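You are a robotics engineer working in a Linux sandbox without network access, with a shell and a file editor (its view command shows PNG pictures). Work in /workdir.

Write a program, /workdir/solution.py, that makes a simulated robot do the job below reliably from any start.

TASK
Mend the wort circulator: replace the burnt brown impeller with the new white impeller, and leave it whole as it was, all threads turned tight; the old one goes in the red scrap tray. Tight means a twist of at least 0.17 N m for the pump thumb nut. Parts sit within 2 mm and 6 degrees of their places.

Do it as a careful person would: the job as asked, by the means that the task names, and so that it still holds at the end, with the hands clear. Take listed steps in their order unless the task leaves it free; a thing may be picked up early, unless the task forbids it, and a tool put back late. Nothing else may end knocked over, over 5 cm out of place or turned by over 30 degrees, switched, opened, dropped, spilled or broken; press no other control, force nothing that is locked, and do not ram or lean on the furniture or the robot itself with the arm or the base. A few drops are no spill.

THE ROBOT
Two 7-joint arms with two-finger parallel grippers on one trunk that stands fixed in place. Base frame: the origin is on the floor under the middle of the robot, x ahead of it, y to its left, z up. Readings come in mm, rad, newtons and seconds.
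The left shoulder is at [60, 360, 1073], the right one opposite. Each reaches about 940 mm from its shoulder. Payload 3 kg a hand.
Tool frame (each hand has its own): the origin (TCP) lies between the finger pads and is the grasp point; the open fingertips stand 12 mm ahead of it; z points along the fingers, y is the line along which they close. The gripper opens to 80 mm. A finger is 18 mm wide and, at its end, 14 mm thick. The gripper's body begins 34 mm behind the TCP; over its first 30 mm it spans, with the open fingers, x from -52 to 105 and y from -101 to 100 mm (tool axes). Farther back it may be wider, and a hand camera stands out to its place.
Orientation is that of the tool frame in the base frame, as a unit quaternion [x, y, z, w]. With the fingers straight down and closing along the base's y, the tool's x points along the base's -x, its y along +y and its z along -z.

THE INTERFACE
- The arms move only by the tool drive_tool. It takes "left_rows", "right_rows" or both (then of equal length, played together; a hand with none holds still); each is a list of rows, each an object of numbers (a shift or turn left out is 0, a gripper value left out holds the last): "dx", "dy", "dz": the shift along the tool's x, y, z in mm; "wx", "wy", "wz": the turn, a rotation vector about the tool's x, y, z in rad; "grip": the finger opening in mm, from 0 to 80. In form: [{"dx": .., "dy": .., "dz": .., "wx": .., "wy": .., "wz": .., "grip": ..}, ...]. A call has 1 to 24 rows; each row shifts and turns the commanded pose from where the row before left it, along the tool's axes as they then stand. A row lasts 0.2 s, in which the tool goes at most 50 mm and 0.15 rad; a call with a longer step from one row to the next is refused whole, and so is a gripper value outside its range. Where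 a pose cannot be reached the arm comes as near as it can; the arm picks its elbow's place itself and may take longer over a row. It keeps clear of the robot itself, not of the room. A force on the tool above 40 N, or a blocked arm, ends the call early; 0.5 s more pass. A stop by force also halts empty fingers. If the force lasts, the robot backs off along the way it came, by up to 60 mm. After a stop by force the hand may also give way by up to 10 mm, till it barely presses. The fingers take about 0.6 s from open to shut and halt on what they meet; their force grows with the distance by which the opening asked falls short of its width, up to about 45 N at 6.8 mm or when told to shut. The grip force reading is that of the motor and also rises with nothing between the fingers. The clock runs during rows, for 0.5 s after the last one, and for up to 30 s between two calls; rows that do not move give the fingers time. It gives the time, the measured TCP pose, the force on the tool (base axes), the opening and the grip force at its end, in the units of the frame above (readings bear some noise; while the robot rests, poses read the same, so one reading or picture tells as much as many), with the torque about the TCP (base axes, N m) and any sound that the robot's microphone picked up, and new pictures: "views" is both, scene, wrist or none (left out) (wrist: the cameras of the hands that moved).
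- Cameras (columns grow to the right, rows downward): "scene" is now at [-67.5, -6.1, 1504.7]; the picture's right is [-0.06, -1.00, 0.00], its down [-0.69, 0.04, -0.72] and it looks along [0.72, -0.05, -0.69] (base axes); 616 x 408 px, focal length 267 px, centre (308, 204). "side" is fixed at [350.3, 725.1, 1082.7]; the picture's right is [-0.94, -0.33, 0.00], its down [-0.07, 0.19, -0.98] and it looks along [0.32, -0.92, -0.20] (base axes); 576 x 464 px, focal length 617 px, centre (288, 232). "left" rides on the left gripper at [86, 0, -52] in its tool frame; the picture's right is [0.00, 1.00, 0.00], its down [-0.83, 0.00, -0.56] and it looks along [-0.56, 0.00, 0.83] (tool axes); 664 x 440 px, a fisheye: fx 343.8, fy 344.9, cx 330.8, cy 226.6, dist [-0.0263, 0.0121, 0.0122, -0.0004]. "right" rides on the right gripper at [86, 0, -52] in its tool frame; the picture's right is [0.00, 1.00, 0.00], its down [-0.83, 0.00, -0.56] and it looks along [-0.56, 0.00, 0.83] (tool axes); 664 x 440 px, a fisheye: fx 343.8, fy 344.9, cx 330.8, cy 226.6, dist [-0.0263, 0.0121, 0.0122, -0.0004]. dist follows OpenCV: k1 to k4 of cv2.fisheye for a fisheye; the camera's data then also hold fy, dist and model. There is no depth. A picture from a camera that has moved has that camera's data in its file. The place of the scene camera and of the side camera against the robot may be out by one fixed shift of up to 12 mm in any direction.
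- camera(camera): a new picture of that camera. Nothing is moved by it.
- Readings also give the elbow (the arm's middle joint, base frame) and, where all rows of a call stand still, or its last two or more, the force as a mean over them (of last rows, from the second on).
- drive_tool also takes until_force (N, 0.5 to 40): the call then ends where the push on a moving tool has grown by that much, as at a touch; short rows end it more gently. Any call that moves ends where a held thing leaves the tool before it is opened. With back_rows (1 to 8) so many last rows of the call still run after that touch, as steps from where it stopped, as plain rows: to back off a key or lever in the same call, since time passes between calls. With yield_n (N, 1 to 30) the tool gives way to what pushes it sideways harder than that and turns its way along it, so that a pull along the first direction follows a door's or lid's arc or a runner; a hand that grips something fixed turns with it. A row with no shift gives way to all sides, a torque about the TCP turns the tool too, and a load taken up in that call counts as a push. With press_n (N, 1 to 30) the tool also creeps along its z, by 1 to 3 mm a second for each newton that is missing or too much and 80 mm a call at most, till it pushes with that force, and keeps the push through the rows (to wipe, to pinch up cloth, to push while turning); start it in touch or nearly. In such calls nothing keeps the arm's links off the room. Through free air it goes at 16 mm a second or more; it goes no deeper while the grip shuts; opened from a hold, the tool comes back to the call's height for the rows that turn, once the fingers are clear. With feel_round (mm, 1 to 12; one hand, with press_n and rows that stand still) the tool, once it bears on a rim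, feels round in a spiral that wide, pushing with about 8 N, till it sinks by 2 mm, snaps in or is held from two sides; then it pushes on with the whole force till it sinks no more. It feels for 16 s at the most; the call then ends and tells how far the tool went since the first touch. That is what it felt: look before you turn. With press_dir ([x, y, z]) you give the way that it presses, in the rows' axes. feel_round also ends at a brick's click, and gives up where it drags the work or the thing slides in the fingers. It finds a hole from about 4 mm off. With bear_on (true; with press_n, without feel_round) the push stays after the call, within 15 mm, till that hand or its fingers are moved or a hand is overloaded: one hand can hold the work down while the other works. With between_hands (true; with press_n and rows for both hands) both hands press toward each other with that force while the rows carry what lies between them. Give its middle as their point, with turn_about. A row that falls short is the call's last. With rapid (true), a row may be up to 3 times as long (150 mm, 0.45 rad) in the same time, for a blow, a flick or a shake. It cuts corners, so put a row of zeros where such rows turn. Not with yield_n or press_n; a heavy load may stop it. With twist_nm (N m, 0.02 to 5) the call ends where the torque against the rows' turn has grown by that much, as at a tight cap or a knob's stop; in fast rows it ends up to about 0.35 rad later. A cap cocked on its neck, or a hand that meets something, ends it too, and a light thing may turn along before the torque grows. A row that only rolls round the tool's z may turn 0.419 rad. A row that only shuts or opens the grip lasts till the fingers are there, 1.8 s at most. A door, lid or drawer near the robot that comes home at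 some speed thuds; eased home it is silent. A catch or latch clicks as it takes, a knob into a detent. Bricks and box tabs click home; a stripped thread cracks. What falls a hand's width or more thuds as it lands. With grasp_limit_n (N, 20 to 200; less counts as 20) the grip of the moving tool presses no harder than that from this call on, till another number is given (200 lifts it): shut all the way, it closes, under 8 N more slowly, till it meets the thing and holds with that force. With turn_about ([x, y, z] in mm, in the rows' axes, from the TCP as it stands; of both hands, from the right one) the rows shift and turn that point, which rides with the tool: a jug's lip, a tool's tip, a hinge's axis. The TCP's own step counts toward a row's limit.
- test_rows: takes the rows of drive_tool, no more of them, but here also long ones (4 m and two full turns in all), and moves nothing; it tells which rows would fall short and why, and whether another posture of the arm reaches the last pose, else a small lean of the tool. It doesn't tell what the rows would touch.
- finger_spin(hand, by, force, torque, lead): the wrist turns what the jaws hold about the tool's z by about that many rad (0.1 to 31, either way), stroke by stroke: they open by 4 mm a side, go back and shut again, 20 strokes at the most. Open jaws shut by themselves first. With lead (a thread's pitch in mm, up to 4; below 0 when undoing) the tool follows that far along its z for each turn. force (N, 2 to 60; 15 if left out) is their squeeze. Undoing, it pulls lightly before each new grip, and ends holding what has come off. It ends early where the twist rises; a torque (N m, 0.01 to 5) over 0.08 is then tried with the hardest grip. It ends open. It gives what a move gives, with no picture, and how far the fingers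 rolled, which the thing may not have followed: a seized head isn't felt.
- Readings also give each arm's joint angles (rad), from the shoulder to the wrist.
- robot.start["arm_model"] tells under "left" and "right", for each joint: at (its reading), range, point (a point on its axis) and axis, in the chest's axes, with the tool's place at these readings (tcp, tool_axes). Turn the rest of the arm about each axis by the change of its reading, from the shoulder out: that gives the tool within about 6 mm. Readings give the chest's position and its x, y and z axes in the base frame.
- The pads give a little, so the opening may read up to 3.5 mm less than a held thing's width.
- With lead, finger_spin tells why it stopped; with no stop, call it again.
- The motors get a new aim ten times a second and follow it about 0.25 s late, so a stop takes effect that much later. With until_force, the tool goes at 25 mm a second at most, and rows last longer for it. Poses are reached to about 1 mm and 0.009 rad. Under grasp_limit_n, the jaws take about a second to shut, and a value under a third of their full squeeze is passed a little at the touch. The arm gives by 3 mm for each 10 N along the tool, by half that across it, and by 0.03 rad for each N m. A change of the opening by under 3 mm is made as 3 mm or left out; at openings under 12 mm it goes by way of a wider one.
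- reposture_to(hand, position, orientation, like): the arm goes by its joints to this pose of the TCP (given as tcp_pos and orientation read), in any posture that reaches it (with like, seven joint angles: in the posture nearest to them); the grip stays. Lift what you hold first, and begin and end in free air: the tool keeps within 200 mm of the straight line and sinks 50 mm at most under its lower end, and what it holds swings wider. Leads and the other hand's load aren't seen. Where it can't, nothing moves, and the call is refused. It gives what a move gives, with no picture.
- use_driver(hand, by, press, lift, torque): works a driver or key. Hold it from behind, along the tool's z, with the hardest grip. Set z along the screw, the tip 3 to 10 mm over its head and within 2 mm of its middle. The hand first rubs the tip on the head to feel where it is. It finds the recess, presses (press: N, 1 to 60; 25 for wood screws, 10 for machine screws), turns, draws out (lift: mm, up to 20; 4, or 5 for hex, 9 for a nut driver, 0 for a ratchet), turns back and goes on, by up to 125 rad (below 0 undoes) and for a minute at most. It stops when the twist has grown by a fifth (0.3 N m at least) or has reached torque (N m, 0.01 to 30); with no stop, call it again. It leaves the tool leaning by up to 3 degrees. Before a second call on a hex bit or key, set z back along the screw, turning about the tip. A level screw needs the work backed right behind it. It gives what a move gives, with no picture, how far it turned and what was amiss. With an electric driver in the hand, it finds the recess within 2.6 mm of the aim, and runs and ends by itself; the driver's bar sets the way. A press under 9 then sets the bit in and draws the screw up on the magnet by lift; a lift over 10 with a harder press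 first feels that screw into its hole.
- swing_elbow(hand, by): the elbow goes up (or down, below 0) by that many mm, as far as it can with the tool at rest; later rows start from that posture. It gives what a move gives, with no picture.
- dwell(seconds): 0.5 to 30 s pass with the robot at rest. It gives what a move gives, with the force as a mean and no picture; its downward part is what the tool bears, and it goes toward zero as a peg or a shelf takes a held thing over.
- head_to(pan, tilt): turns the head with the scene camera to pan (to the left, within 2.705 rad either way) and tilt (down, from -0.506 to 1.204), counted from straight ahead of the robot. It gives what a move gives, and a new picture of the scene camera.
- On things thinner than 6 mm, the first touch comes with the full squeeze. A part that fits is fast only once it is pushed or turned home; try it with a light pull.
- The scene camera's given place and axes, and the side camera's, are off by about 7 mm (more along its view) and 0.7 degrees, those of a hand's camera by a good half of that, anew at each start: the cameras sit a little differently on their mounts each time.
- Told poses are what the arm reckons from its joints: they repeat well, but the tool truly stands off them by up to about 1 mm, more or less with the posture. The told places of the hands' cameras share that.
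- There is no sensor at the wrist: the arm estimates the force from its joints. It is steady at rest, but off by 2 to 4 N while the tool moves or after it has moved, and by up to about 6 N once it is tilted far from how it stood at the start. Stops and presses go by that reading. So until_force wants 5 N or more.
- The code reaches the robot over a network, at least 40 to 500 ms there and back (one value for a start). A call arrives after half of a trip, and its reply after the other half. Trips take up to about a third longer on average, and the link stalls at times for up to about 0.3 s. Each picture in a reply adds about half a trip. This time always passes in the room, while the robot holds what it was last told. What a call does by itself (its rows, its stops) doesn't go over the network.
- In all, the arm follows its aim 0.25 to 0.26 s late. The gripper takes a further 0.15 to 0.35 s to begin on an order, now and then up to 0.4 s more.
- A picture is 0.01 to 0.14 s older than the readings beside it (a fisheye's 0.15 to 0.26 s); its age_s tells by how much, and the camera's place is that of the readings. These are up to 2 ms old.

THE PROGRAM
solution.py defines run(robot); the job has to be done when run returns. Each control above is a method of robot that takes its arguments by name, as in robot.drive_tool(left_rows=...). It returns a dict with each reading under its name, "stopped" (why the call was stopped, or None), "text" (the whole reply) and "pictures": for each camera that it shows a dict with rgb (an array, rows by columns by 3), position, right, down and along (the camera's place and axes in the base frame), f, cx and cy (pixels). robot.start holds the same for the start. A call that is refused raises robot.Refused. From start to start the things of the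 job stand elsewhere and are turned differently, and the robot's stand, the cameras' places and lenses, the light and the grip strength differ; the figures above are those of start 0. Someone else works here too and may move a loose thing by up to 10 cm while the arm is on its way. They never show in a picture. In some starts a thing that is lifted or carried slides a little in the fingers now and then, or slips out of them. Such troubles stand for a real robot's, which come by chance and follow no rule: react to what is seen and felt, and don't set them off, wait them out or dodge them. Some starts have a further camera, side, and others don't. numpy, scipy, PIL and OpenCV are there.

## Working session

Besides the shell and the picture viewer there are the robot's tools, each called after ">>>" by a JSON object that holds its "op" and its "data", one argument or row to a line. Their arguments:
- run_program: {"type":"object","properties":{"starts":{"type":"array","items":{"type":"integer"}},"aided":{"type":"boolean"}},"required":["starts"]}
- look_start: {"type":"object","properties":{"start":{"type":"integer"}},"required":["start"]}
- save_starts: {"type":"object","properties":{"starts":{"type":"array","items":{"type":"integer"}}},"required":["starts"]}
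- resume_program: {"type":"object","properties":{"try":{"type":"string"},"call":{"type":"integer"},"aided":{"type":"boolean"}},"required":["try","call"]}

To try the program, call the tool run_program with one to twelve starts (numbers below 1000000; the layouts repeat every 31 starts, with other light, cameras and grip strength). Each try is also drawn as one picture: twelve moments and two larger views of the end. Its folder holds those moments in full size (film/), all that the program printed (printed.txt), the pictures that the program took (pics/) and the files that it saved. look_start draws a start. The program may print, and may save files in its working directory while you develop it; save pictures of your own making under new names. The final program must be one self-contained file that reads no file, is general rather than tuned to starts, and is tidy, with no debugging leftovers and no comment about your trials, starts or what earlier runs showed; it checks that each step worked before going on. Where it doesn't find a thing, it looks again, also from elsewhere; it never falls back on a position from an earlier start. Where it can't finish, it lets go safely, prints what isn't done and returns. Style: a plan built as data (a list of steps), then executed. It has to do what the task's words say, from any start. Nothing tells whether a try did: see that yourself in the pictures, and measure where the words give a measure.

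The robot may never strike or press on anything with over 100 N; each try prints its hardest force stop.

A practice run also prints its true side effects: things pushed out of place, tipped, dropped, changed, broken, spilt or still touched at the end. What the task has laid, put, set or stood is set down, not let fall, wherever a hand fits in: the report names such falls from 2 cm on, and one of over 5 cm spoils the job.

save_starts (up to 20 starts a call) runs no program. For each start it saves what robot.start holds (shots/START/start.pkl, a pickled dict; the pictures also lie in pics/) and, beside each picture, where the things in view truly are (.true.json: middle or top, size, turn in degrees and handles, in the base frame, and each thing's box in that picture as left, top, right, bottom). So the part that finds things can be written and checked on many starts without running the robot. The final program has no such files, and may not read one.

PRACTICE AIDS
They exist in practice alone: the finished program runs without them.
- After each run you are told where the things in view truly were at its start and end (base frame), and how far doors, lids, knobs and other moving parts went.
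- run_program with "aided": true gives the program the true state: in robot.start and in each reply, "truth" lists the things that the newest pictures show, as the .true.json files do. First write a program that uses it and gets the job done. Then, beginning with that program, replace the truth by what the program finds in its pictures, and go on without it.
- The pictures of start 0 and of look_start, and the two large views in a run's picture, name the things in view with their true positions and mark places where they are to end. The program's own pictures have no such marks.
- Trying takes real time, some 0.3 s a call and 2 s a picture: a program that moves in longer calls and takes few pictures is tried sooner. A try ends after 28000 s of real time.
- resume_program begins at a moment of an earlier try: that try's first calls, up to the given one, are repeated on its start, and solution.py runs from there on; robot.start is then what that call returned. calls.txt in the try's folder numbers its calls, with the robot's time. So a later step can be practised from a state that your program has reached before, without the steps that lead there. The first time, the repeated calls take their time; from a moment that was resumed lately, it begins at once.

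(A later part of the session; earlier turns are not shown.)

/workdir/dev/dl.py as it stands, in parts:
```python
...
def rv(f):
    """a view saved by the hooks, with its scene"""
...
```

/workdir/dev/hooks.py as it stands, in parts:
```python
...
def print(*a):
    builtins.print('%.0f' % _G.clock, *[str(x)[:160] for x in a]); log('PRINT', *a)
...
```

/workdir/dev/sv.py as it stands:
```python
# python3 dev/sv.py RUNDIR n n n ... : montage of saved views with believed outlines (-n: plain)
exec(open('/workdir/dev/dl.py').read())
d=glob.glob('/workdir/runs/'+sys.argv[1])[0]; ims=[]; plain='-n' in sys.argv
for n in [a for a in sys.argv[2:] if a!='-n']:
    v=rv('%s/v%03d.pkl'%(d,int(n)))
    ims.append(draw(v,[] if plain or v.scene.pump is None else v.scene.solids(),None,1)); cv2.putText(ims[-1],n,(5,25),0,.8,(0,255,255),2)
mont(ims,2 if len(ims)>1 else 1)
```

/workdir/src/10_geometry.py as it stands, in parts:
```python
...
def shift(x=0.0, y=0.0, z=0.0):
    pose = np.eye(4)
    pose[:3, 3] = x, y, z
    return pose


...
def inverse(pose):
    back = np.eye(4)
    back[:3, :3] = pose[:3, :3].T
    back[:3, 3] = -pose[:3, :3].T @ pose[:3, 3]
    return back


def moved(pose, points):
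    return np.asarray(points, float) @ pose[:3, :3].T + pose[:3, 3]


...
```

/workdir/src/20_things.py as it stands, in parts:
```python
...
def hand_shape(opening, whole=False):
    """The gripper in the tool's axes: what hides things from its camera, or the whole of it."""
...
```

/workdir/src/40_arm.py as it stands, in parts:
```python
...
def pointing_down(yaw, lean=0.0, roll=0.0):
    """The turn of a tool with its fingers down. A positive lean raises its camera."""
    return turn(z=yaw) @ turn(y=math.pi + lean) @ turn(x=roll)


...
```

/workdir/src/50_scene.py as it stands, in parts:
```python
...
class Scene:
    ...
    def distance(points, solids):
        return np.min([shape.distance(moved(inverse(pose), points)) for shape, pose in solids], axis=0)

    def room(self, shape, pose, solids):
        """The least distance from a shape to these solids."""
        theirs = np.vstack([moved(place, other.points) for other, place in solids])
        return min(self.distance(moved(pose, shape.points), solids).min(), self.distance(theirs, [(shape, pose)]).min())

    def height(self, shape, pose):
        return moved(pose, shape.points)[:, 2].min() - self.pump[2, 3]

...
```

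>>> {"op": "run_program", "data": {
  "starts": [6,10,12,14,16,17,18,19,20,21,22,23],
  "aided": true
}}

```text
start 6: the program ran to its end; ended at 1032 s after 375 calls; force stops 0; side effects: none; picture: runs/026_start6/film.png
truly, at the start (base frame, mm): white impeller middle [667.0, -198.0, 773.0], turned -87.0 degrees; steel pump head middle [681.0, -50.0, 837.0], turned -90.0 degrees; pump thumb nut middle [695.0, 2.0, 825.0], turned -90.0 degrees; pump thumb nut middle [695.0, -102.0, 825.0], turned -90.0 degrees; red scrap tray top [772.0, 153.0, 749.0], turned -104.0 degrees; red scrap tray middle [772.0, 153.0, 760.0], turned -104.0 degrees
truly, at the end (base frame, mm): white impeller middle [694.0, -50.0, 809.0], turned -73.0 degrees; steel pump head middle [680.0, -50.0, 837.0], turned -90.0 degrees; pump thumb nut middle [695.0, 2.0, 825.0], turned 41.0 degrees; pump thumb nut middle [695.0, -102.0, 825.0], turned 64.0 degrees; burnt brown impeller middle [740.0, 143.0, 777.0], turned -89.0 degrees; red scrap tray top [772.0, 153.0, 749.0], turned -104.0 degrees
1032 Done: the new impeller is in, the pump is whole and tight, and the old impeller is in the tray.

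start 10: the program ran to its end; ended at 660 s after 333 calls; force stops 0; side effects: none; picture: runs/026_start10/film.png
truly, at the start (base frame, mm): white impeller middle [656.0, -315.0, 773.0], turned 62.0 degrees; steel pump head middle [731.0, -100.0, 837.0], turned -90.0 degrees; pump thumb nut middle [745.0, -48.0, 825.0], turned -90.0 degrees; pump thumb nut middle [745.0, -152.0, 825.0], turned -90.0 degrees; red scrap tray top [814.0, 107.0, 749.0], turned -82.0 degrees; red scrap tray middle [814.0, 107.0, 760.0], turned -82.0 degrees
truly, at the end (base frame, mm): 
400 set the head aside: the head slipped out of the fingers
417 set the head aside: the head slipped out of the fingers
597 put the left nut on its stud: the left nut slipped out of the fingers
607 put the left nut on its stud: no hand can get at the left nut
614 put the left nut on its stud: no hand can get at the left nut
622 put the left nut on its stud: no hand can get at the left nut
630 put the left nut on its stud: no hand can get at the left nut
638 put the left nut on its stud: no hand can get at the left nut
646 put the left nut on its stud: no hand can get at the left nut
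654 put the left nut on its stud: no hand can get at the left nut
660 Stopped: no hand can get at the left nut. Not done: put the left nut on its stud; tighten the right nut; tighten the left nut; see that the pump is whole; see that the old impeller is in the tray; take the hands

start 12: the program ran to its end; ended at 986 s after 352 calls; force stops 0; side effects: none; picture: runs/026_start12/film.png
truly, at the start (base frame, mm): white impeller middle [704.0, -321.0, 773.0], turned -152.0 degrees; steel pump head middle [731.0, 0.0, 837.0], turned -90.0 degrees; pump thumb nut middle [745.0, 52.0, 825.0], turned -90.0 degrees; pump thumb nut middle [745.0, -52.0, 825.0], turned -90.0 degrees; red scrap tray top [657.0, 260.0, 749.0], turned -96.0 degrees; red scrap tray middle [657.0, 260.0, 760.0], turned -96.0 degrees; leaflet middle [963.0, -224.0, 878.0], turned -90.0 degrees; clamp carton middle [940.0, 300.0, 760.0], turned -96.0 degrees
truly, at the end (base frame, mm): white impeller middle [745.0, 0.0, 809.0], turned -108.0 degrees; steel pump head middle [731.0, 1.0, 837.0], turned -91.0 degrees; pump thumb nut middle [745.0, 52.0, 825.0], turned -30.0 degrees; pump thumb nut middle [745.0, -52.0, 825.0], turned 35.0 degrees; burnt brown impeller middle [626.0, 246.0, 777.0], turned -74.0 degrees; red scrap tray top [657.0, 260.0, 749.0], turned -96.0 degrees
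986 Done: the new impeller is in, the pump is whole and tight, and the old impeller is in the tray.

start 14: the program ran to its end; ended at 966 s after 325 calls; force stops 0; side effects: none; picture: runs/026_start14/film.png
truly, at the start (base frame, mm): white impeller middle [719.0, -413.0, 773.0], turned 19.0 degrees; steel pump head middle [681.0, -100.0, 837.0], turned -90.0 degrees; pump thumb nut middle [695.0, -48.0, 825.0], turned -90.0 degrees; pump thumb nut middle [695.0, -152.0, 825.0], turned -90.0 degrees; red scrap tray top [632.0, 68.0, 749.0], turned -63.0 degrees; red scrap tray middle [632.0, 68.0, 760.0], turned -63.0 degrees; clamp carton middle [890.0, 200.0, 760.0], turned -96.0 degrees; washer carton middle [905.0, 115.0, 756.0], turned -82.0 degrees
truly, at the end (base frame, mm): white impeller middle [695.0, -100.0, 809.0], turned 35.0 degrees; steel pump head middle [681.0, -100.0, 837.0], turned -90.0 degrees; pump thumb nut middle [695.0, -48.0, 825.0], turned 44.0 degrees; pump thumb nut middle [695.0, -152.0, 825.0], turned 62.0 degrees; burnt brown impeller middle [631.0, 68.0, 777.0], turned -77.0 degrees; red scrap tray top [632.0, 68.0, 749.0], turned -63.0 degrees
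966 Done: the new impeller is in, the pump is whole and tight, and the old impeller is in the tray.

start 16: the program ran to its end; ended at 1194 s after 532 calls; force stops 0; side effects: none; picture: runs/026_start16/film.png
truly, at the start (base frame, mm): white impeller middle [344.0, -514.0, 773.0], turned -102.0 degrees; steel pump head middle [552.0, -411.0, 837.0], turned -135.0 degrees; pump thumb nut middle [599.0, -384.0, 825.0], turned -135.0 degrees; pump thumb nut middle [525.0, -458.0, 825.0], turned -135.0 degrees; red scrap tray top [761.0, -257.0, 749.0], turned -153.0 degrees; leaflet middle [557.0, -709.0, 878.0], turned -130.0 degrees
truly, at the end (base frame, mm): white impeller middle [562.0, -421.0, 809.0], turned -85.0 degrees; steel pump head middle [552.0, -412.0, 837.0], turned -135.0 degrees; pump thumb nut middle [599.0, -384.0, 825.0], turned 83.0 degrees; pump thumb nut middle [525.0, -458.0, 825.0], turned 16.0 degrees; burnt brown impeller middle [767.0, -254.0, 777.0], turned -121.0 degrees; red scrap tray top [767.0, -255.0, 749.0], turned -155.0 degrees
595 put the left nut on its stud: the left nut slipped out of the fingers
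703 put the left nut on its stud: the left nut does not go down into its place
719 put the left nut on its stud: the left nut does not go down into its place
1194 Done: the new impeller is in, the pump is whole and tight, and the old impeller is in the tray.

start 17: the program ran to its end; ended at 530 s after 136 calls; force stops 0; side effects: none; picture: runs/026_start17/film.png
truly, at the start (base frame, mm): white impeller middle [689.0, -185.0, 773.0], turned 12.0 degrees; steel pump head middle [731.0, 0.0, 837.0], turned -90.0 degrees; pump thumb nut middle [745.0, 52.0, 825.0], turned -90.0 degrees; pump thumb nut middle [745.0, -52.0, 825.0], turned -90.0 degrees; red scrap tray top [702.0, 191.0, 749.0], turned -94.0 degrees; red scrap tray middle [702.0, 191.0, 760.0], turned -94.0 degrees
truly, at the end (base frame, mm): white impeller middle [689.0, -185.0, 773.0], turned 12.0 degrees; steel pump head middle [766.0, -93.0, 766.0], turned 23.0 degrees; pump thumb nut middle [658.0, 77.0, 753.0], turned -41.0 degrees; pump thumb nut middle [770.0, -181.0, 753.0], turned -54.0 degrees; burnt brown impeller middle [745.0, 0.0, 809.0], turned -74.0 degrees; red scrap tray top [702.0, 191.0, 749.0], turned -94.0 degrees
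409 set the head aside: the head slipped out of the fingers
530 Stopped: the head is nowhere to be seen. Not done: set the head aside; put the old impeller in the tray; fit the new impeller; put the head back; put the right nut on its stud; put the left nut on its stud; tigh

start 18: the program ran to its end; ended at 974 s after 370 calls; force stops 0; side effects: none; picture: runs/026_start18/film.png
truly, at the start (base frame, mm): white impeller middle [771.0, -153.0, 773.0], turned -59.0 degrees; steel pump head middle [731.0, 0.0, 837.0], turned -90.0 degrees; pump thumb nut middle [745.0, 52.0, 825.0], turned -90.0 degrees; pump thumb nut middle [745.0, -52.0, 825.0], turned -90.0 degrees; red scrap tray top [722.0, 221.0, 749.0], turned -84.0 degrees; red scrap tray middle [722.0, 221.0, 760.0], turned -84.0 degrees; clamp carton middle [940.0, 300.0, 760.0], turned -96.0 degrees
truly, at the end (base frame, mm): white impeller middle [745.0, 0.0, 809.0], turned -38.0 degrees; steel pump head middle [732.0, -1.0, 837.0], turned -90.0 degrees; pump thumb nut middle [745.0, 52.0, 825.0], turned 46.0 degrees; pump thumb nut middle [745.0, -52.0, 825.0], turned 18.0 degrees; burnt brown impeller middle [696.0, 201.0, 777.0], turned -76.0 degrees; red scrap tray top [723.0, 221.0, 749.0], turned -84.0 degrees
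974 Done: the new impeller is in, the pump is whole and tight, and the old impeller is in the tray.

start 19: the program ran to its end; ended at 1071 s after 383 calls; force stops 0; side effects: none; picture: runs/026_start19/film.png
truly, at the start (base frame, mm): white impeller middle [694.0, 140.0, 773.0], turned 2.0 degrees; steel pump head middle [681.0, 0.0, 837.0], turned -90.0 degrees; pump thumb nut middle [695.0, 52.0, 825.0], turned -90.0 degrees; pump thumb nut middle [695.0, -52.0, 825.0], turned -90.0 degrees; red scrap tray top [717.0, 271.0, 749.0], turned -94.0 degrees; red scrap tray middle [717.0, 271.0, 760.0], turned -94.0 degrees
truly, at the end (base frame, mm): white impeller middle [695.0, 0.0, 809.0], turned 17.0 degrees; steel pump head middle [682.0, 0.0, 837.0], turned -90.0 degrees; pump thumb nut middle [695.0, 52.0, 825.0], turned 28.0 degrees; pump thumb nut middle [695.0, -52.0, 825.0], turned 59.0 degrees; burnt brown impeller middle [717.0, 272.0, 777.0], turned -68.0 degrees; red scrap tray top [717.0, 271.0, 749.0], turned -94.0 degrees
1070 Done: the new impeller is in, the pump is whole and tight, and the old impeller is in the tray.

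start 20: the program ran to its end; ended at 1015 s after 308 calls; force stops 0; side effects: none; picture: runs/026_start20/film.png
truly, at the start (base frame, mm): white impeller middle [713.0, -295.0, 773.0], turned -141.0 degrees; steel pump head middle [681.0, -100.0, 837.0], turned -90.0 degrees; pump thumb nut middle [695.0, -48.0, 825.0], turned -90.0 degrees; pump thumb nut middle [695.0, -152.0, 825.0], turned -90.0 degrees; red scrap tray top [633.0, 163.0, 749.0], turned -103.0 degrees; red scrap tray middle [633.0, 163.0, 760.0], turned -103.0 degrees; clamp carton middle [890.0, 200.0, 760.0], turned -96.0 degrees; washer carton middle [905.0, 115.0, 756.0], turned -82.0 degrees; cleaning powder tub middle [980.0, 45.0, 782.0], turned -90.0 degrees; seal pot middle [990.0, 130.0, 767.0], turned -90.0 degrees; grease tin middle [975.0, 210.0, 762.0], turned -90.0 degrees
truly, at the end (base frame, mm): white impeller middle [695.0, -100.0, 809.0], turned -126.0 degrees; steel pump head middle [681.0, -100.0, 837.0], turned -89.0 degrees; pump thumb nut middle [695.0, -48.0, 825.0], turned 33.0 degrees; pump thumb nut middle [695.0, -152.0, 825.0], turned 19.0 degrees; burnt brown impeller middle [632.0, 164.0, 777.0], turned -69.0 degrees; red scrap tray top [633.0, 163.0, 749.0], turned -103.0 degrees
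1015 Done: the new impeller is in, the pump is whole and tight, and the old impeller is in the tray.

start 21: the program ran to its end; ended at 697 s after 310 calls; force stops 0; side effects: none; picture: runs/026_start21/film.png
truly, at the start (base frame, mm): white impeller middle [717.0, -118.0, 773.0], turned -178.0 degrees; steel pump head middle [681.0, 0.0, 837.0], turned -90.0 degrees; pump thumb nut middle [695.0, 52.0, 825.0], turned -90.0 degrees; pump thumb nut middle [695.0, -52.0, 825.0], turned -90.0 degrees; red scrap tray top [725.0, 221.0, 749.0], turned -125.0 degrees; leaflet middle [881.0, -231.0, 878.0], turned -95.0 degrees; red scrap tray middle [725.0, 221.0, 760.0], turned -125.0 degrees
truly, at the end (base frame, mm): white impeller middle [695.0, 0.0, 809.0], turned -119.0 degrees; steel pump head middle [681.0, -1.0, 837.0], turned -90.0 degrees; pump thumb nut middle [648.0, 97.0, 753.0], turned 129.0 degrees; pump thumb nut middle [695.0, -52.0, 831.0], turned 67.0 degrees; burnt brown impeller middle [703.0, 215.0, 777.0], turned -68.0 degrees; red scrap tray top [725.0, 221.0, 749.0], turned -125.0 degrees
620 put the left nut on its stud: the left nut slipped out of the fingers
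638 put the left nut on its stud: no hand can get at the left nut
646 put the left nut on its stud: no hand can get at the left nut
654 put the left nut on its stud: no hand can get at the left nut
663 put the left nut on its stud: no hand can get at the left nut
672 put the left nut on its stud: no hand can get at the left nut
681 put the left nut on its stud: no hand can get at the left nut
690 put the left nut on its stud: no hand can get at the left nut
697 Stopped: no hand can get at the left nut. Not done: put the left nut on its stud; tighten the right nut; tighten the left nut; see that the pump is whole; see that the old impeller is in the tray; take the hands

start 22: the program ran to its end; ended at 1044 s after 373 calls; force stops 0; side effects: none; picture: runs/026_start22/film.png
truly, at the start (base frame, mm): white impeller middle [704.0, -277.0, 773.0], turned 15.0 degrees; steel pump head middle [681.0, -100.0, 837.0], turned -90.0 degrees; pump thumb nut middle [695.0, -48.0, 825.0], turned -90.0 degrees; pump thumb nut middle [695.0, -152.0, 825.0], turned -90.0 degrees; red scrap tray top [765.0, 137.0, 749.0], turned -95.0 degrees; red scrap tray middle [765.0, 137.0, 760.0], turned -95.0 degrees; leaflet middle [919.0, -330.0, 878.0], turned -88.0 degrees
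truly, at the end (base frame, mm): white impeller middle [695.0, -100.0, 809.0], turned 31.0 degrees; steel pump head middle [681.0, -99.0, 837.0], turned -90.0 degrees; pump thumb nut middle [695.0, -48.0, 825.0], turned 38.0 degrees; pump thumb nut middle [695.0, -152.0, 825.0], turned 29.0 degrees; burnt brown impeller middle [736.0, 122.0, 777.0], turned -76.0 degrees; red scrap tray top [765.0, 137.0, 749.0], turned -95.0 degrees
563 put the head back: the head slipped out of the fingers
1044 Done: the new impeller is in, the pump is whole and tight, and the old impeller is in the tray.

start 23: the program ran to its end; ended at 1120 s after 429 calls; force stops 0; side effects: none; picture: runs/026_start23/film.png
truly, at the start (base frame, mm): white impeller middle [666.0, -133.0, 773.0], turned -69.0 degrees; steel pump head middle [681.0, 0.0, 837.0], turned -90.0 degrees; pump thumb nut middle [695.0, 52.0, 825.0], turned -90.0 degrees; pump thumb nut middle [695.0, -52.0, 825.0], turned -90.0 degrees; red scrap tray top [733.0, 270.0, 749.0], turned -92.0 degrees; red scrap tray middle [733.0, 270.0, 760.0], turned -92.0 degrees; clamp carton middle [890.0, 300.0, 760.0], turned -96.0 degrees; leaflet middle [913.0, -233.0, 878.0], turned -85.0 degrees; washer carton middle [905.0, 215.0, 756.0], turned -82.0 degrees
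truly, at the end (base frame, mm): white impeller middle [695.0, 0.0, 809.0], turned -39.0 degrees; steel pump head middle [681.0, 0.0, 837.0], turned -89.0 degrees; pump thumb nut middle [695.0, 52.0, 825.0], turned 46.0 degrees; pump thumb nut middle [695.0, -52.0, 825.0], turned 24.0 degrees; burnt brown impeller middle [731.0, 269.0, 777.0], turned -17.0 degrees; red scrap tray top [733.0, 270.0, 749.0], turned -92.0 degrees
1007 tighten the left nut: the left nut is not yet tight on the head
1120 Done: the new impeller is in, the pump is whole and tight, and the old impeller is in the tray.
```

```bash
cd /workdir; python3 dev/an.py 026 190 | grep -v test_rows | awk '!seen[substr($0,12,60)]++ || /^##/' | head -120
```

```text
## 026_start6
  - see that the old impeller is in the tray
    1027.5 confirm old impeller True [63 64 60 36] [ 45.7 195.2 3.7] yaw30.0 tilt0.0 | err [0.6 2.3 0.2] true yaw -89.0 tilt 0 0.9s
## 026_start10
  - set the head aside
     399.5 PRINT set the head aside: the head slipped out of the fingers
     401.4 confirm head True [ 8 9 72 72] [ 0. 1.1 66.4] yaw0.7 tilt0.2 | err [0.4 0.3 1.4] true yaw -89.0 tilt 0 1.8s
     418.8 confirm head True [10 10 71 71] [ 0.2 1. 66.3] yaw-0.4 tilt0.1 | err [-0.4 -0.5 1.4] true yaw -90.0 tilt 0 1.9s
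  - put the left nut on its stud
     596.7 PRINT put the left nut on its stud: the left nut slipped out of the fingers
     598.6 confirm left nut False [ 0 0 36 27] [-70.7 156. 51.5] yaw0.0 tilt0.1 0.5s
     601.4 confirm left nut True [ 0 0 79 66] [-87.9 127.2 16. ] yaw-179.8 tilt180.0 0.4s
     607.1 PRINT put the left nut on its stud: no hand can get at the left nut
     659.7 PRINT Stopped: no hand can get at the left nut. Not done: put the left nut on its stud; tighten the right nut; tighten the left nut; see that the pump is whole; see that the old impel
## 026_start12
  - fit the new impeller
     514.5 #187 r 2 {'press_n': 10, 'feel_round': 4} [ 0.3 -0.1 92.4] y30 l-1 r0.4 F [ 0.9 -0.3 1. ] Tz 0.15 o 15.3 44.9 STOP2 it sank and bears again, or is held from two sides; the com
     980.7 confirm old impeller True [56 64 65 58] [-119.7 250.8 0. ] yaw0.0 tilt0.0 | err [-0.6 4.8 -3.5] true yaw -74.0 tilt 0 0.8s
## 026_start14
## 026_start16
     597.0 confirm left nut True [ 0 0 63 49] [ -0.9 137.3 12.2] yaw0.1 tilt90.2 | err [-0.4 -0.1 -1.1] true yaw 45.0 tilt 90 0.6s
     702.6 PRINT put the left nut on its stud: the left nut does not go down into its place
## 026_start17
     411.2 confirm head False [13 14 17 17] [ -2.1 -57.4 102.1] yaw-5.2 tilt0.2 | err [-37. 36.4 107.5] true yaw 23.0 tilt 135 2.4s
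     416.2 confirm head False [18 20 22 20] [ -2.1 -57.4 102.1] yaw-5.2 tilt0.2 | err [-37. 36.4 107.5] true yaw 23.0 tilt 135 2.3s
     422.1 seek head False [29 28 28 28] [ -2.1 -57.4 102.1] yaw-5.2 tilt0.2 | err [-37. 36.4 107.5] true yaw 23.0 tilt 135 51.2s
     458.1 seek head False [25 25 23 23] [ -2.1 -57.4 102.1] yaw-5.2 tilt0.2 | err [-37. 36.4 107.5] true yaw 23.0 tilt 135 78.7s
     496.4 seek head False [23 23 22 22] [ -2.1 -57.4 102.1] yaw-5.2 tilt0.2 | err [-37. 36.4 107.5] true yaw 23.0 tilt 135 107.5s
     530.4 PRINT Stopped: the head is nowhere to be seen. Not done: set the head aside; put the old impeller in the tray; fit the new impeller; put the head back; put the right nut on its stud; 
## 026_start18
     471.7 confirm new impeller False [4 4] [ 25.3 -152.5 0.1] yaw-14.9 tilt0.1 | err [57.1 53.2 -0.3] true yaw -56.0 tilt 0 0.1s
     474.1 confirm new impeller False [1 2] [ 25.3 -152.5 0.1] yaw-14.9 tilt0.1 | err [57.1 53.2 -0.3] true yaw -56.0 tilt 0 0.1s
     476.2 seek new impeller True [74 20 13 13] [ -31.6 -205.9 -0.1] yaw0.1 tilt0.1 | err [ 0. -0.1 -0.4] true yaw -56.0 tilt 0 0.9s
     969.0 confirm old impeller True [53 60 58 40] [-49.1 205. 1.9] yaw45.0 tilt0.6 | err [ 0.5 3.5 -2.4] true yaw -76.0 tilt 0 0.8s
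## 026_start19
  - put the old impeller in the tray
     500.8 calibrated left [695. -0.6 744.6] -0.18 [ 82.3 -2.1 -46. ]
## 026_start20
    1010.6 confirm old impeller True [52 52 55 47] [-63.2 265.4 3.8] yaw45.0 tilt0.0 | err [0.5 1.5 0.6] true yaw -69.0 tilt 0 0.8s
## 026_start21
     484.2 confirm tray False [43] [ 30.4 222. -0.1] yaw55.3 tilt0.5 | err [ 0.5 0.9 -1.2] true yaw -125.0 tilt 0 0.0s
     622.3 confirm left nut False [0 0 0 0] [-71.1 140.5 79. ] yaw0.0 tilt0.1 | err [-24.1 43.3 77.9] true yaw 129.0 tilt 180 0.1s
     628.2 seek left nut True [80 80 66 66] [-46.5 97.2 16. ] yaw180.0 tilt180.0 | err [ 0.6 0.1 -1.2] true yaw 129.0 tilt 180 3.6s
## 026_start22
  - put the head back
     529.8 confirm head False [2 3] [ -24.4 -323.5 0.2] yaw-44.9 tilt0.1 | err [ 64.3 -55. 0. ] true yaw -137.0 tilt 0 0.3s
     532.8 confirm head False [3 4] [ -24.4 -323.5 0.2] yaw-44.9 tilt0.1 | err [ 64.3 -55. 0. ] true yaw -137.0 tilt 0 0.3s
     535.6 seek head True [70 70 63 63] [ -89.9 -269.6 -0.1] yaw-47.4 tilt0.1 | err [-0.4 -0.4 -0.2] true yaw -137.0 tilt 0 14.6s
     562.6 PRINT put the head back: the head slipped out of the fingers
     564.8 confirm head True [ 7 8 63 59] [ -89.6 -269.8 0.2] yaw-47.1 tilt0.1 | err [-0.2 0.3 0. ] true yaw -137.0 tilt 0 1.1s
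## 026_start23
     506.0 calibrated left [694.7 -0.2 744.8] -0.01 [ 86.8 0.5 -51.4]
  - tighten the left nut
    1007.3 PRINT tighten the left nut: the left nut is not yet tight on the head
```

```bash
cd /workdir; awk '$1>590 && $1<760' runs/026_start16/log.txt | cut -c1-210 | sed 's/  */ /g'; echo; grep -n "tray" runs/026_start16/log.txt | cut -c1-200
```

```text
 590.1 #205 r 10 {'until_force': 7.0} [ 9. 140.5 15.1] y45 l0 r-0.2 F [ 0.3 -1.6 1. ] Tz 0.24 o 38.8 0.0 
 591.9 #206 r 2 [ 8.9 140.4 14.8] y45 l0 r0.3 F [ 1.1 -0.6 -1.3] Tz -0.16 o 23.1 32.4 
 593.0 #207 r 2 {'until_force': 30} [ 8.6 140.3 23.3] y45 l0 r0.2 F [ 0.5 -1.3 -2.1] Tz -0.14 o 23.1 33.0 
 594.6 #208 r 18 [ 8.5 140.4 62.5] y45 l0 r0.3 F [-0.5 -0.5 -0.3] Tz -0.29 o 0.0 25.6 STOP stopped in row 5 (right hand): the held thing left the tool; the commanded pose is now the
 594.6 PRINT put the left nut on its stud: the left nut slipped out of the fingers
 596.0 #209 r 1 [ 8.6 140.3 62. ] y45 l0 r0.3 F [ 0.6 -0.6 0. ] Tz -0.22 o 31.8 0.1 
 597.0 view v033 right [ 8.6 140.3 62. ] y45 l0 r0.3
 597.0 confirm left nut True [ 0 0 63 49] [ -0.9 137.3 12.2] yaw0.1 tilt90.2 | err [-0.4 -0.1 -1.1] true yaw 45.0 tilt 90 0.6s
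 597.0 plan left nut OnPump None 0.7s
 597.0 plan left nut OnTable 0 None 1.1s
 597.0 plan left nut OnTable 54 None 1.2s
 597.0 plan left nut OnTable 90 ('right', '[ -8.9 137.3 17.1] y90 l18 r0.2', 'grip', array([-5., 0., 8.])) 1.3s
 611.0 #234 r 9 [ -9. 137.6 67. ] y90 l18 r0.0 F [ 2.3 -1.9 0. ] Tz -0.22 o 31.8 0.1 
 612.0 view v034 right [ -8.8 137.7 67.1] y90 l18 r0.1
 612.0 confirm left nut True [70 70 70 58] [ -0.9 137.1 12.6] yaw-0.4 tilt91.5 | err [-0.5 -0.2 -0.8] true yaw 45.0 tilt 90 0.5s
 613.9 #237 r 1 [ -8.9 137.7 67.4] y90 l18 r1.1 F [ 1.3 -1.7 1.5] Tz -0.22 o 31.8 0.1 
 616.8 #238 r 10 {'until_force': 7.0} [ -8.8 136.6 16.5] y90 l18 r1.5 F [-1.1 -1.8 1. ] Tz 0.21 o 31.8 0.1 
 618.4 #239 r 2 [ -8.7 136.5 16.7] y90 l18 r1.5 F [-1. -2. 1.] Tz 0.2 o 15.7 33.6 
 619.5 #240 r 2 {'until_force': 30} [ -8.5 136.3 24.6] y90 l18 r1.5 F [ 0.3 -1.3 -1.1] Tz -0.03 o 15.7 32.5 
 623.1 #243 r 6 [-21.9 137.8 80.3] y60 l18 r-0.1 F [ 0.4 -0.9 -1.4] Tz -0.04 o 15.7 32.6 
 624.1 view v035 right [-21.8 137.8 80.4] y60 l18 r-0.1
 624.1 load left nut moved [ 1. -0.1 0. ] [0.2 0.1 0.2] agree 0.71 | err [-0.4 -0.7 0.2] true yaw 14.0 tilt 90
 624.1 carry left nut OnTable [-14.9 134.8 11.6] yaw150.0 tilt90.0
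 625.7 #246 r 1 [-21.5 138. 79.8] y60 l17 r-0.2 F [ 0.6 -1.9 -1.7] Tz -0.19 o 15.7 33.5 
 627.0 #247 r 2 [-21.8 138.7 80.7] y60 l17 r-0.0 F [ 1.6 -0.9 -1.4] Tz 0.01 o 15.7 32.9 
 632.5 #248 r 24 {'until_force': 7.0} [-21.4 139.7 19.8] y61 l17 r-0.1 F [-1.2 -1.2 0. ] Tz 0.01 o 15.7 32.6 
 634.1 #249 r 5 {'until_force': 7.0} [-21.1 140.1 16.8] y60 l17 r-0.0 F [ 1.5 -0.9 0.3] Tz 0.25 o 15.7 32.9 STOP stopped in row 4 (right hand): the force on the tool changed by as much as was asked; the 
 635.5 #250 r 1 [-21.2 140.2 16.8] y60 l17 r-0.0 F [ 1.5 -1.1 0.3] Tz 0.25 o 31.8 0.0 
 636.6 #251 r 2 [-20.9 139.2 65.8] y60 l18 r-0.2 F [ 0. -1.2 0.8] Tz -0.01 o 31.8 0.0 
 636.6 plan left nut OnPump None 1.5s
 636.6 plan left nut OnTable 0 ('right', '[-30.5 143.8 16.6] y-30 l-24 r-0.0', 'grip', array([ 5., 0., 18.])) 5.0s
 670.1 #346 r 1 [-21.3 139.6 66.7] y60 l18 r-0.2 F [-0.2 -1. -0.5] Tz 0.03 o 38.8 0.1 
 674.5 #347 r 18 [-29.9 143.2 67. ] y-30 l-24 r0.2 F [ 0.7 -0.4 0.9] Tz -0.2 o 38.8 0.0 
 675.5 view v036 right [-30.5 143.2 67.1] y-30 l-24 r0.2
 675.5 confirm left nut True [81 81 81 80] [-15.1 133.7 12.6] yaw150.8 tilt90.1 | err [-0.4 -0.6 -0.6] true yaw -164.0 tilt 90 0.4s
 677.4 #350 r 1 [-30.5 142.8 67.4] y-30 l-24 r0.2 F [ 0.1 -1.5 0.6] Tz -0.13 o 38.8 0.0 
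 680.2 #351 r 10 {'until_force': 7.0} [-30.5 142.2 17.4] y-30 l-24 r0.0 F [ 1.3 -0.4 0.9] Tz 0.1 o 38.8 0.0 
 681.9 #352 r 2 [-30.4 142. 17.4] y-30 l-24 r0.2 F [ 1.2 -0.5 0.9] Tz 0.09 o 23.1 33.0 
 683.2 #353 r 2 {'until_force': 30} [-30.4 141.9 25.2] y-30 l-24 r0.2 F [ 0.2 -1.2 -0.6] Tz -0.16 o 23.1 33.1 
 690.0 #356 r 24 [-60.7 142.4 85.5] y19 l18 r0.3 F [-0.2 -1.9 -0.6] Tz 0.17 o 23.1 33.2 
 694.0 #357 r 16 [-85.8 142.3 84.6] y60 l53 r0.0 F [ 0.1 -1.4 0. ] Tz 0.22 o 23.1 32.8 
 694.9 view v037 right [-85.9 142.1 84.6] y60 l53 r0.0
 694.9 load left nut moved [ 0.1 0.1 -0.2] [ 0.1 -0.6 -0. ] agree 0.86 | err [-0.9 0.1 -0.6] true yaw 14.0 tilt 13
 694.9 carry left nut OnTable [-86.7 142.2 1.9] yaw60.0 tilt14.0
 696.6 #360 r 1 [-86. 142.1 84.5] y60 l53 r0.3 F [-1. -1.3 0.5] Tz 0.37 o 23.1 33.3 
 702.6 #361 r 24 {'until_force': 7.0} [-85.3 142.5 27.1] y60 l52 r0.3 F [-2. -1.7 0.5] Tz 0.08 o 23.1 33.1 STOP stopped in row 24 (right hand): the force on the tool changed by as much as was asked; the
 702.6 PRINT put the left nut on its stud: the left nut does not go down into its place
 703.8 #362 r 2 {'until_force': 30} [-86.2 142.1 35.2] y60 l53 r0.3 F [-0.5 -0.7 -2. ] Tz 0.02 o 23.1 33.0 
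 706.8 #365 r 5 [-87. 143.6 84.8] y75 l54 r-0.1 F [ 0.6 -1.1 -2. ] Tz 0.05 o 23.1 33.3 
 707.8 view v038 right [-87. 143.7 85. ] y75 l54 r-0.0
 707.8 load left nut moved [ 0.2 0. -0. ] [ 0.2 0.6 -0. ] agree 0.90 | err [-0.6 0.3 0. ] true yaw 29.0 tilt 12
 707.8 carry left nut OnTable [-87.3 142.5 1.9] yaw75.0 tilt14.0
 709.5 #368 r 1 [-87.1 143.7 84.9] y75 l53 r0.1 F [ 0.7 -1. -1.3] Tz 0.07 o 23.1 33.0 
 710.6 #369 r 2 [-86.4 143.6 84.8] y75 l53 r0.2 F [-0.3 0. -0.8] Tz 0.29 o 23.1 33.3 
 711.8 #370 r 2 [-87.3 142.1 84.6] y75 l53 r0.2 F [ 0.3 -0.5 -0.8] Tz 0.14 o 23.1 33.1 
 717.4 #371 r 24 {'until_force': 7.0} [-87.1 141.6 26.5] y75 l53 r0.2 F [-0.7 -1.2 -0.7] Tz 0.28 o 23.1 32.9 
 718.8 #372 r 5 {'until_force': 7.0} [-86.8 142.2 24.1] y75 l52 r0.3 F [-1.6 -0.8 -1.4] Tz 0.25 o 23.1 33.1 STOP stopped in row 3 (right hand): the force on the tool changed by as much as was asked; the 
 718.8 PRINT put the left nut on its stud: the left nut does not go down into its place
 719.9 #373 r 2 {'until_force': 30} [-87.3 142.1 32.8] y75 l52 r0.5 F [ 0.4 -1.3 -1.6] Tz -0.19 o 23.1 33.0 
 723.4 #377 r 6 [-87.3 142.4 85. ] y75 l53 r0.2 F [-1. -0.7 -2. ] Tz 0.13 o 23.1 32.4 
 724.5 view v039 right [-87.2 142.3 84.7] y75 l53 r0.1
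 724.5 load left nut moved [-0. 0. 0.] [ 0.1 0.1 -0. ] agree 0.88 | err [-0.5 -0.4 -0.4] true yaw 29.0 tilt 13
 724.5 carry left nut OnTable [-87.3 142.5 1.9] yaw75.0 tilt14.0
 726.0 #380 r 1 [-87.4 142.2 84.6] y75 l53 r0.5 F [-0.8 -1.6 -1.1] Tz 0.02 o 23.1 33.8 
 731.6 #381 r 24 {'until_force': 7.0} [-86.3 143.6 25.3] y75 l52 r0.5 F [-0.5 -0.9 0.9] Tz 0.34 o 22.8 32.8 
 733.1 #382 r 5 {'until_force': 7.0} [-86.2 144.2 22.6] y75 l52 r0.6 F [ 1. -2.4 -0.7] Tz -0.1 o 22.8 33.2 STOP stopped in row 4 (right hand): the force on the tool changed by as much as was asked; the 
 734.5 #383 r 1 [-86.5 143.2 23.3] y75 l52 r0.3 F [ 0.4 -2.1 -0.8] Tz 0.26 o 38.8 0.0 
 735.6 #384 r 2 [-85.8 143.3 72.6] y75 l53 r0.3 F [-0.2 -1.7 -1.6] Tz 0.0 o 38.8 0.2 
 735.6 plan left nut OnPump ('right', '[-88.3 138.9 16.5] y75 l-2 r0.0', 'grip', array([ 0., 0., 15.])) 1.0s
 743.1 #400 r 8 [-88.5 139.2 67.8] y75 l-1 r0.0 F [ 0.8 -2.6 -0.2] Tz -0.21 o 38.8 0.0 
 744.0 view v040 right [-88.2 138.9 67.2] y75 l-1 r-0.0
 744.0 confirm left nut True [30 57 71 50] [-87.1 144.3 -0. ] yaw45.0 tilt0.0 | err [ 0.2 0.1 -1.2] true yaw 25.0 tilt 0 0.5s
 744.0 plan left nut OnPump ('right', '[-87.1 144.3 15. ] y15 l0 r0.0', 'grip', array([ 0., 0., 15.])) 1.2s
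 750.2 #409 r 9 [-87.2 144.5 64.8] y15 l0 r0.8 F [ 0.3 -0.1 0. ] Tz -0.1 o 38.8 0.0 
 751.3 view v041 right [-87.1 144.5 64.7] y15 l0 r0.8
 751.3 confirm left nut True [78 79 78 41] [-86.6 144.1 -0. ] yaw15.0 tilt0.1 | err [ 0.5 -0.4 -1.2] true yaw 25.0 tilt 0 0.5s
 753.2 #412 r 1 [-87.1 144.5 64.7] y15 l0 r0.8 F [-0.1 -0.8 0.2] Tz -0.14 o 38.8 0.1 
 754.4 #413 r 2 [-86.5 144.1 65.2] y15 l0 r0.4 F [ 0.2 -0.5 -0.4] Tz 0.09 o 38.8 0.1 
 757.1 #414 r 10 {'until_force': 7.0} [-86.9 144. 15.6] y15 l0 r0.4 F [ 0.3 -2.3 1.7] Tz -0.04 o 38.8 0.1 
 759.1 #415 r 2 [-86.9 144. 15.8] y15 l1 r0.3 F [ 0.3 -2.3 1.8] Tz -0.04 o 23.1 32.9 

23:  38.5   seek tray True [72 72 72 72] [ 24.9 258.   -0.2] yaw71.4 tilt0.4 | err [ 0.9  1.5 -1.4] true yaw -153.0 tilt 0 13.4s
127: 443.6 ===  put the old impeller in the tray
140: 467.6   confirm tray True [85] [ 25.5 256.9  -0.1] yaw71.7 tilt0.4 | err [ 0.5  0.3 -1.3] true yaw -153.0 tilt 0 0.0s
429:1188.7 ===  see that the old impeller is in the tray
434:1194.0 PRINT Done: the new impeller is in, the pump is whole and tight, and the old impeller is in the tray.
```

```bash
cd /workdir; awk '$1>965 && $1<1120' runs/026_start23/log.txt | cut -c1-200 | sed 's/  */ /g'
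```

```text
 966.2 #378 r 24 {'twist_nm': 0.25} [-0.1 51.8 90.7] y113 l0 r-0.1 F [-0.9 -0.4 -1.3] Tz -0.14 o 31.8 0.1 
 968.7 #379 r 24 {'twist_nm': 0.25} [ 0.1 51.8 91. ] y70 l-0 r-0.1 F [-0.1 -0.3 -0.6] Tz -0.01 o 31.8 0.2 STOP stopped in row 5 (right hand): the torque grew by the amount asked; the commanded pose
 970.7 #380 r 6 [-0.3 52.9 90.6] y113 l0 r-0.1 F [-0.1 -0.9 -0.6] Tz -0.23 o 31.8 0.1 
 972.7 #381 r 8 {'twist_nm': 0.25} [ 0. 52.4 90.5] y86 l0 r-0.2 F [ 1. -0.9 -0.7] Tz 0.02 o 22.8 44.0 STOP stopped in row 4 (right hand): the torque grew by the amount asked; the commanded pose i
 974.4 #382 r 1 [ 0. 52.4 90.6] y86 l0 r-0.2 F [ 1. -1.2 -1.1] Tz -0.01 o 31.8 0.0 
 976.0 #383 r 4 [ 0. 52.7 90.1] y113 l0 r-0.1 F [ 0.1 -0.7 -0.7] Tz -0.1 o 31.8 0.1 
 978.3 #384 r 8 {'twist_nm': 0.25} [ 0.1 52.6 90.1] y74 l-0 r-0.2 F [-0.1 -0.5 -0.8] Tz 0.15 o 22.6 43.4 STOP stopped in row 4 (right hand): the torque grew by the amount asked; the commanded pose 
 979.9 #385 r 1 [ 0.1 52.6 90.1] y74 l-0 r-0.2 F [-0.1 -0.3 -0.7] Tz 0.14 o 32.8 0.1 
 981.9 #386 r 6 [ 0.4 51.5 90.4] y113 l0 r-0.1 F [-1.1 -0.6 -1.1] Tz 0.05 o 32.8 0.1 
 990.7 #387 r 24 [-0.4 52.3 90.5] y114 l0 r0.1 F [ 0. -0.4 -0.7] Tz -0.2 o 32.0 0.1 
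 999.5 #388 r 24 [-0.4 52.5 90.8] y113 l0 r0.0 F [-0.7 -0.1 -0.3] Tz 0.05 o 32.4 0.1 
1000.8 #389 r 2 [ -0.3 52. 140. ] y113 l0 r-0.0 F [-0.2 -0.4 -2. ] Tz -0.04 o 32.4 0.1 
1004.8 #390 r 16 [-30.3 52. 165. ] y-0 l-0 r-0.2 F [-0.1 -1.8 -0.8] Tz -0.13 o 32.4 0.1 
1005.8 view v044 right [-30.2 51.8 164.7] y0 l-0 r-0.1
1005.8 pump as seen [ 0.5 -0.1 -0.2] yaw0.1 tilt0.0
1005.8 height left nut 2.41 | err [ 0.2 -0.2 0. ] true yaw 140.0 tilt 0
1007.3 view v045 right [-30.2 51.8 164.7] y0 l-0 r-0.1
1007.3 confirm left nut True [65 66] [ 0.4 52.1 74.2] yaw0.0 tilt0.1 | err [ 0.1 -0.1 0. ] true yaw 140.0 tilt 0 0.0s
1007.3 PRINT tighten the left nut: the left nut is not yet tight on the head
1012.1 #395 r 16 [ 0.2 52.5 140.8] y113 l-0 r-0.2 F [-0.8 -0.5 -0.2] Tz 0.01 o 32.4 0.0 
1013.1 view v046 right [ 0. 52.6 140.5] y113 l-0 r-0.2
1013.1 pump as seen [-0.1 -0.3 -0.1] yaw0.1 tilt0.0
1014.6 #398 r 1 [ 0. 52.6 140.5] y113 l-0 r-0.2 F [-1. -0.4 -0.8] Tz -0.02 o 32.4 0.2 
1017.4 #399 r 10 {'until_force': 7.0} [-0.1 52.5 90.7] y113 l-0 r-0.2 F [-1.9 -0.3 0.6] Tz 0.06 o 32.4 0.0 
1025.8 #400 r 24 {'twist_nm': 0.25} [-0.7 52.3 90.6] y113 l0 r-0.3 F [-1. 0. -1.6] Tz -0.15 o 31.8 0.1 
1029.7 #401 r 24 {'twist_nm': 0.25} [-0.2 52.3 90.7] y113 l0 r0.1 F [-1.3 -0.1 -1.4] Tz 0.07 o 32.8 0.0 STOP stopped in row 8 (right hand): the torque grew by the amount asked; the commanded pose i
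1030.7 #402 r 1 [-0.3 52.3 90.6] y113 l0 r0.1 F [-1.3 -0.1 -1.3] Tz 0.07 o 32.8 0.1 
1034.0 #403 r 8 {'twist_nm': 0.25} [ 0.1 52.7 91.3] y113 l0 r-0.4 F [-0.1 -0.8 -0.8] Tz 0.05 o 31.8 0.0 
1042.6 #404 r 24 {'twist_nm': 0.25} [-0.2 53. 91.1] y113 l0 r0.1 F [-0.6 -1.7 -1.3] Tz -0.05 o 31.8 0.1 
1052.2 #405 r 24 {'twist_nm': 0.25} [-0.3 52.3 91. ] y113 l-0 r-0.4 F [-0.6 -0.2 -0.9] Tz 0.08 o 32.4 0.0 
1060.0 #406 r 24 {'twist_nm': 0.25} [-0.5 52.5 90.5] y113 l0 r0.1 F [ 0.1 -0.4 -0.5] Tz -0.11 o 32.0 0.0 
1068.8 #407 r 24 {'twist_nm': 0.25} [-0.2 53. 90.7] y113 l0 r-0.1 F [-0.5 -0.6 -0.4] Tz 0.13 o 32.4 0.1 
1073.6 #408 r 24 {'twist_nm': 0.25} [ 0. 52.3 90.3] y91 l0 r-0.1 F [ 0. -1. -0.9] Tz -0.1 o 22.4 44.1 STOP stopped in row 12 (right hand): the torque grew by the amount asked; the commanded pose
1074.7 #409 r 1 [-0.1 52.3 90.2] y91 l0 r-0.1 F [-0.5 -1.4 -0.9] Tz -0.07 o 32.4 0.0 
1076.2 #410 r 3 [ 0. 52.6 90.7] y113 l0 r0.0 F [ 1. -0.1 -1.1] Tz -0.07 o 32.4 0.1 
1077.8 #411 r 8 {'twist_nm': 0.25} [ 0. 51.6 90.4] y111 l0 r-0.0 F [ 1.2 -0.2 -0.6] Tz 0.04 o 22.8 44.1 STOP stopped in row 3 (right hand): the torque grew by the amount asked; the commanded pose 
1079.4 #412 r 1 [ 0. 51.6 90.3] y111 l0 r-0.1 F [-0.4 -1. -0.6] Tz 0.1 o 31.8 0.0 
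1080.4 #413 r 1 [-0.1 53.3 90.7] y113 l0 r-0.1 F [-0.6 -1.5 -0.7] Tz -0.01 o 31.8 0.0 
1081.6 #414 r 2 [ 0.1 52.1 90.6] y113 l0 r-0.0 F [-0.3 -1.5 -1. ] Tz 0.0 o 31.8 0.1 
1083.4 #415 r 8 {'twist_nm': 0.25} [ 0.2 51.9 90.5] y106 l0 r-0.0 F [-2.1 -0.2 0.2] Tz 0.11 o 22.4 44.1 STOP stopped in row 3 (right hand): the torque grew by the amount asked; the commanded pose 
1084.7 #416 r 1 [ 0.2 51.9 90.6] y106 l0 r-0.0 F [-0.2 -0.1 -0.9] Tz 0.12 o 32.4 0.1 
1085.7 #417 r 1 [-0.1 52.4 90.8] y113 l0 r0.1 F [ 0.2 -0.6 -0.6] Tz -0.05 o 32.4 0.1 
1094.4 #418 r 24 [-0.4 52.4 90.5] y113 l0 r0.0 F [-1.4 -1.6 -0.8] Tz -0.31 o 31.6 0.1 
1103.0 #419 r 24 [-0.1 53. 91.3] y113 l-0 r0.1 F [-0.3 -1.1 -0.5] Tz -0.02 o 31.6 0.1 
1104.2 #420 r 2 [ -0.2 51.8 140.7] y113 l-0 r0.1 F [-0.4 -1.2 -1. ] Tz -0.05 o 31.6 0.0 
1108.4 #421 r 16 [-30. 52.2 165.1] y-0 l-0 r0.2 F [ 0.5 -1.1 -0.2] Tz -0.08 o 31.6 0.1 
1109.4 view v047 right [-29.7 51.9 164.7] y-0 l-0 r0.2
1109.4 pump as seen [-0. -0.5 -0. ] yaw0.0 tilt0.0
1109.4 height left nut 0.04 | err [-0.2 -0.4 -0.2] true yaw 46.0 tilt 0
1109.4 === see that the pump is whole
1111.1 #424 r 2 [-29.9 -0.3 174.8] y-0 l-0 r-0.0 F [-0.6 -0.2 -0.9] Tz -0.14 o 31.6 0.1 
1112.1 view v048 right [-29.8 -0.1 174.9] y-0 l-0 r0.2
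1112.1 pump as seen [-0. -0.2 -0.2] yaw0.1 tilt0.0
1112.1 height head 0.28 | err [-0.1 -0.1 -0. ] true yaw -89.0 tilt 0
1112.1 pump as seen [-0. -0.2 -0.2] yaw0.1 tilt0.0
1112.1 height right nut 0.18 | err [-0.2 -0.5 -0.1] true yaw 24.0 tilt 0
1112.1 pump as seen [-0. -0.2 -0.2] yaw0.1 tilt0.0
1112.1 height left nut 0.37 | err [-0.3 -0.3 0. ] true yaw 46.0 tilt 0
1112.1 === see that the old impeller is in the tray
1113.9 view v049 right [-29.8 -0.1 174.9] y-0 l-0 r0.2
1113.9 confirm old impeller True [71 65 62 44] [ 36.5 269.6 3.9] yaw45.0 tilt0.0 | err [ 0.3 0.4 -0.3] true yaw -17.0 tilt 0 0.9s
1113.9 === take the hands away
1119.7 #429 r 14 [-312.7 -400. 384.8] y-0 l0 r-0.0 F [-1.5 -0.1 -1.2] Tz -0.01 o 31.6 0.1 
1119.7 PRINT Done: the new impeller is in, the pump is whole and tight, and the old impeller is in the tray.
```

```bash
cd /workdir; cat > /tmp/q.py <<'EOF'
exec(open('/workdir/dev/dl.py').read())
v=rv('runs/026_start16/v037.pkl'); sc=v.scene
for z,y in ((27,60),(24,75),(22.6,75),(20,75)):
    tool=sc.pump@shift(-86,142.5,z)@pointing_down(math.radians(y),math.radians(53))
    hand=hand_shape(23,True)
    for n,t in sc.things.items():
        r=sc.room(hand,tool,[(t.shape,t.pose)])
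        if r<20 and 'left' not in n:
            p=moved(t.pose,t.shape.points); q=moved(inverse(tool),p); i=hand.distance(q).argmin()
            print(z,y,n,'%.1f'%r,q[i],'height %.1f'%sc.height(hand,tool))
EOF
python3 /tmp/q.py; python3 dev/sv.py '026_start16' 36 37 39 40
```

```text
27 60 old impeller 12.7 [ -66.28  -24.69 -116.65] height 12.0
27 60 tray 12.9 [-67.01  13.53 -92.34] height 12.0
24 75 tray 9.8 [-64.52 -12.46 -94.02] height 9.0
22.6 75 tray 8.4 [-63.41 -12.46 -94.86] height 7.6
20 75 old impeller 18.7 [ -49.62  -76.31 -106.17] height 5.0
20 75 tray 5.8 [-61.33 -12.46 -96.42] height 5.0
```

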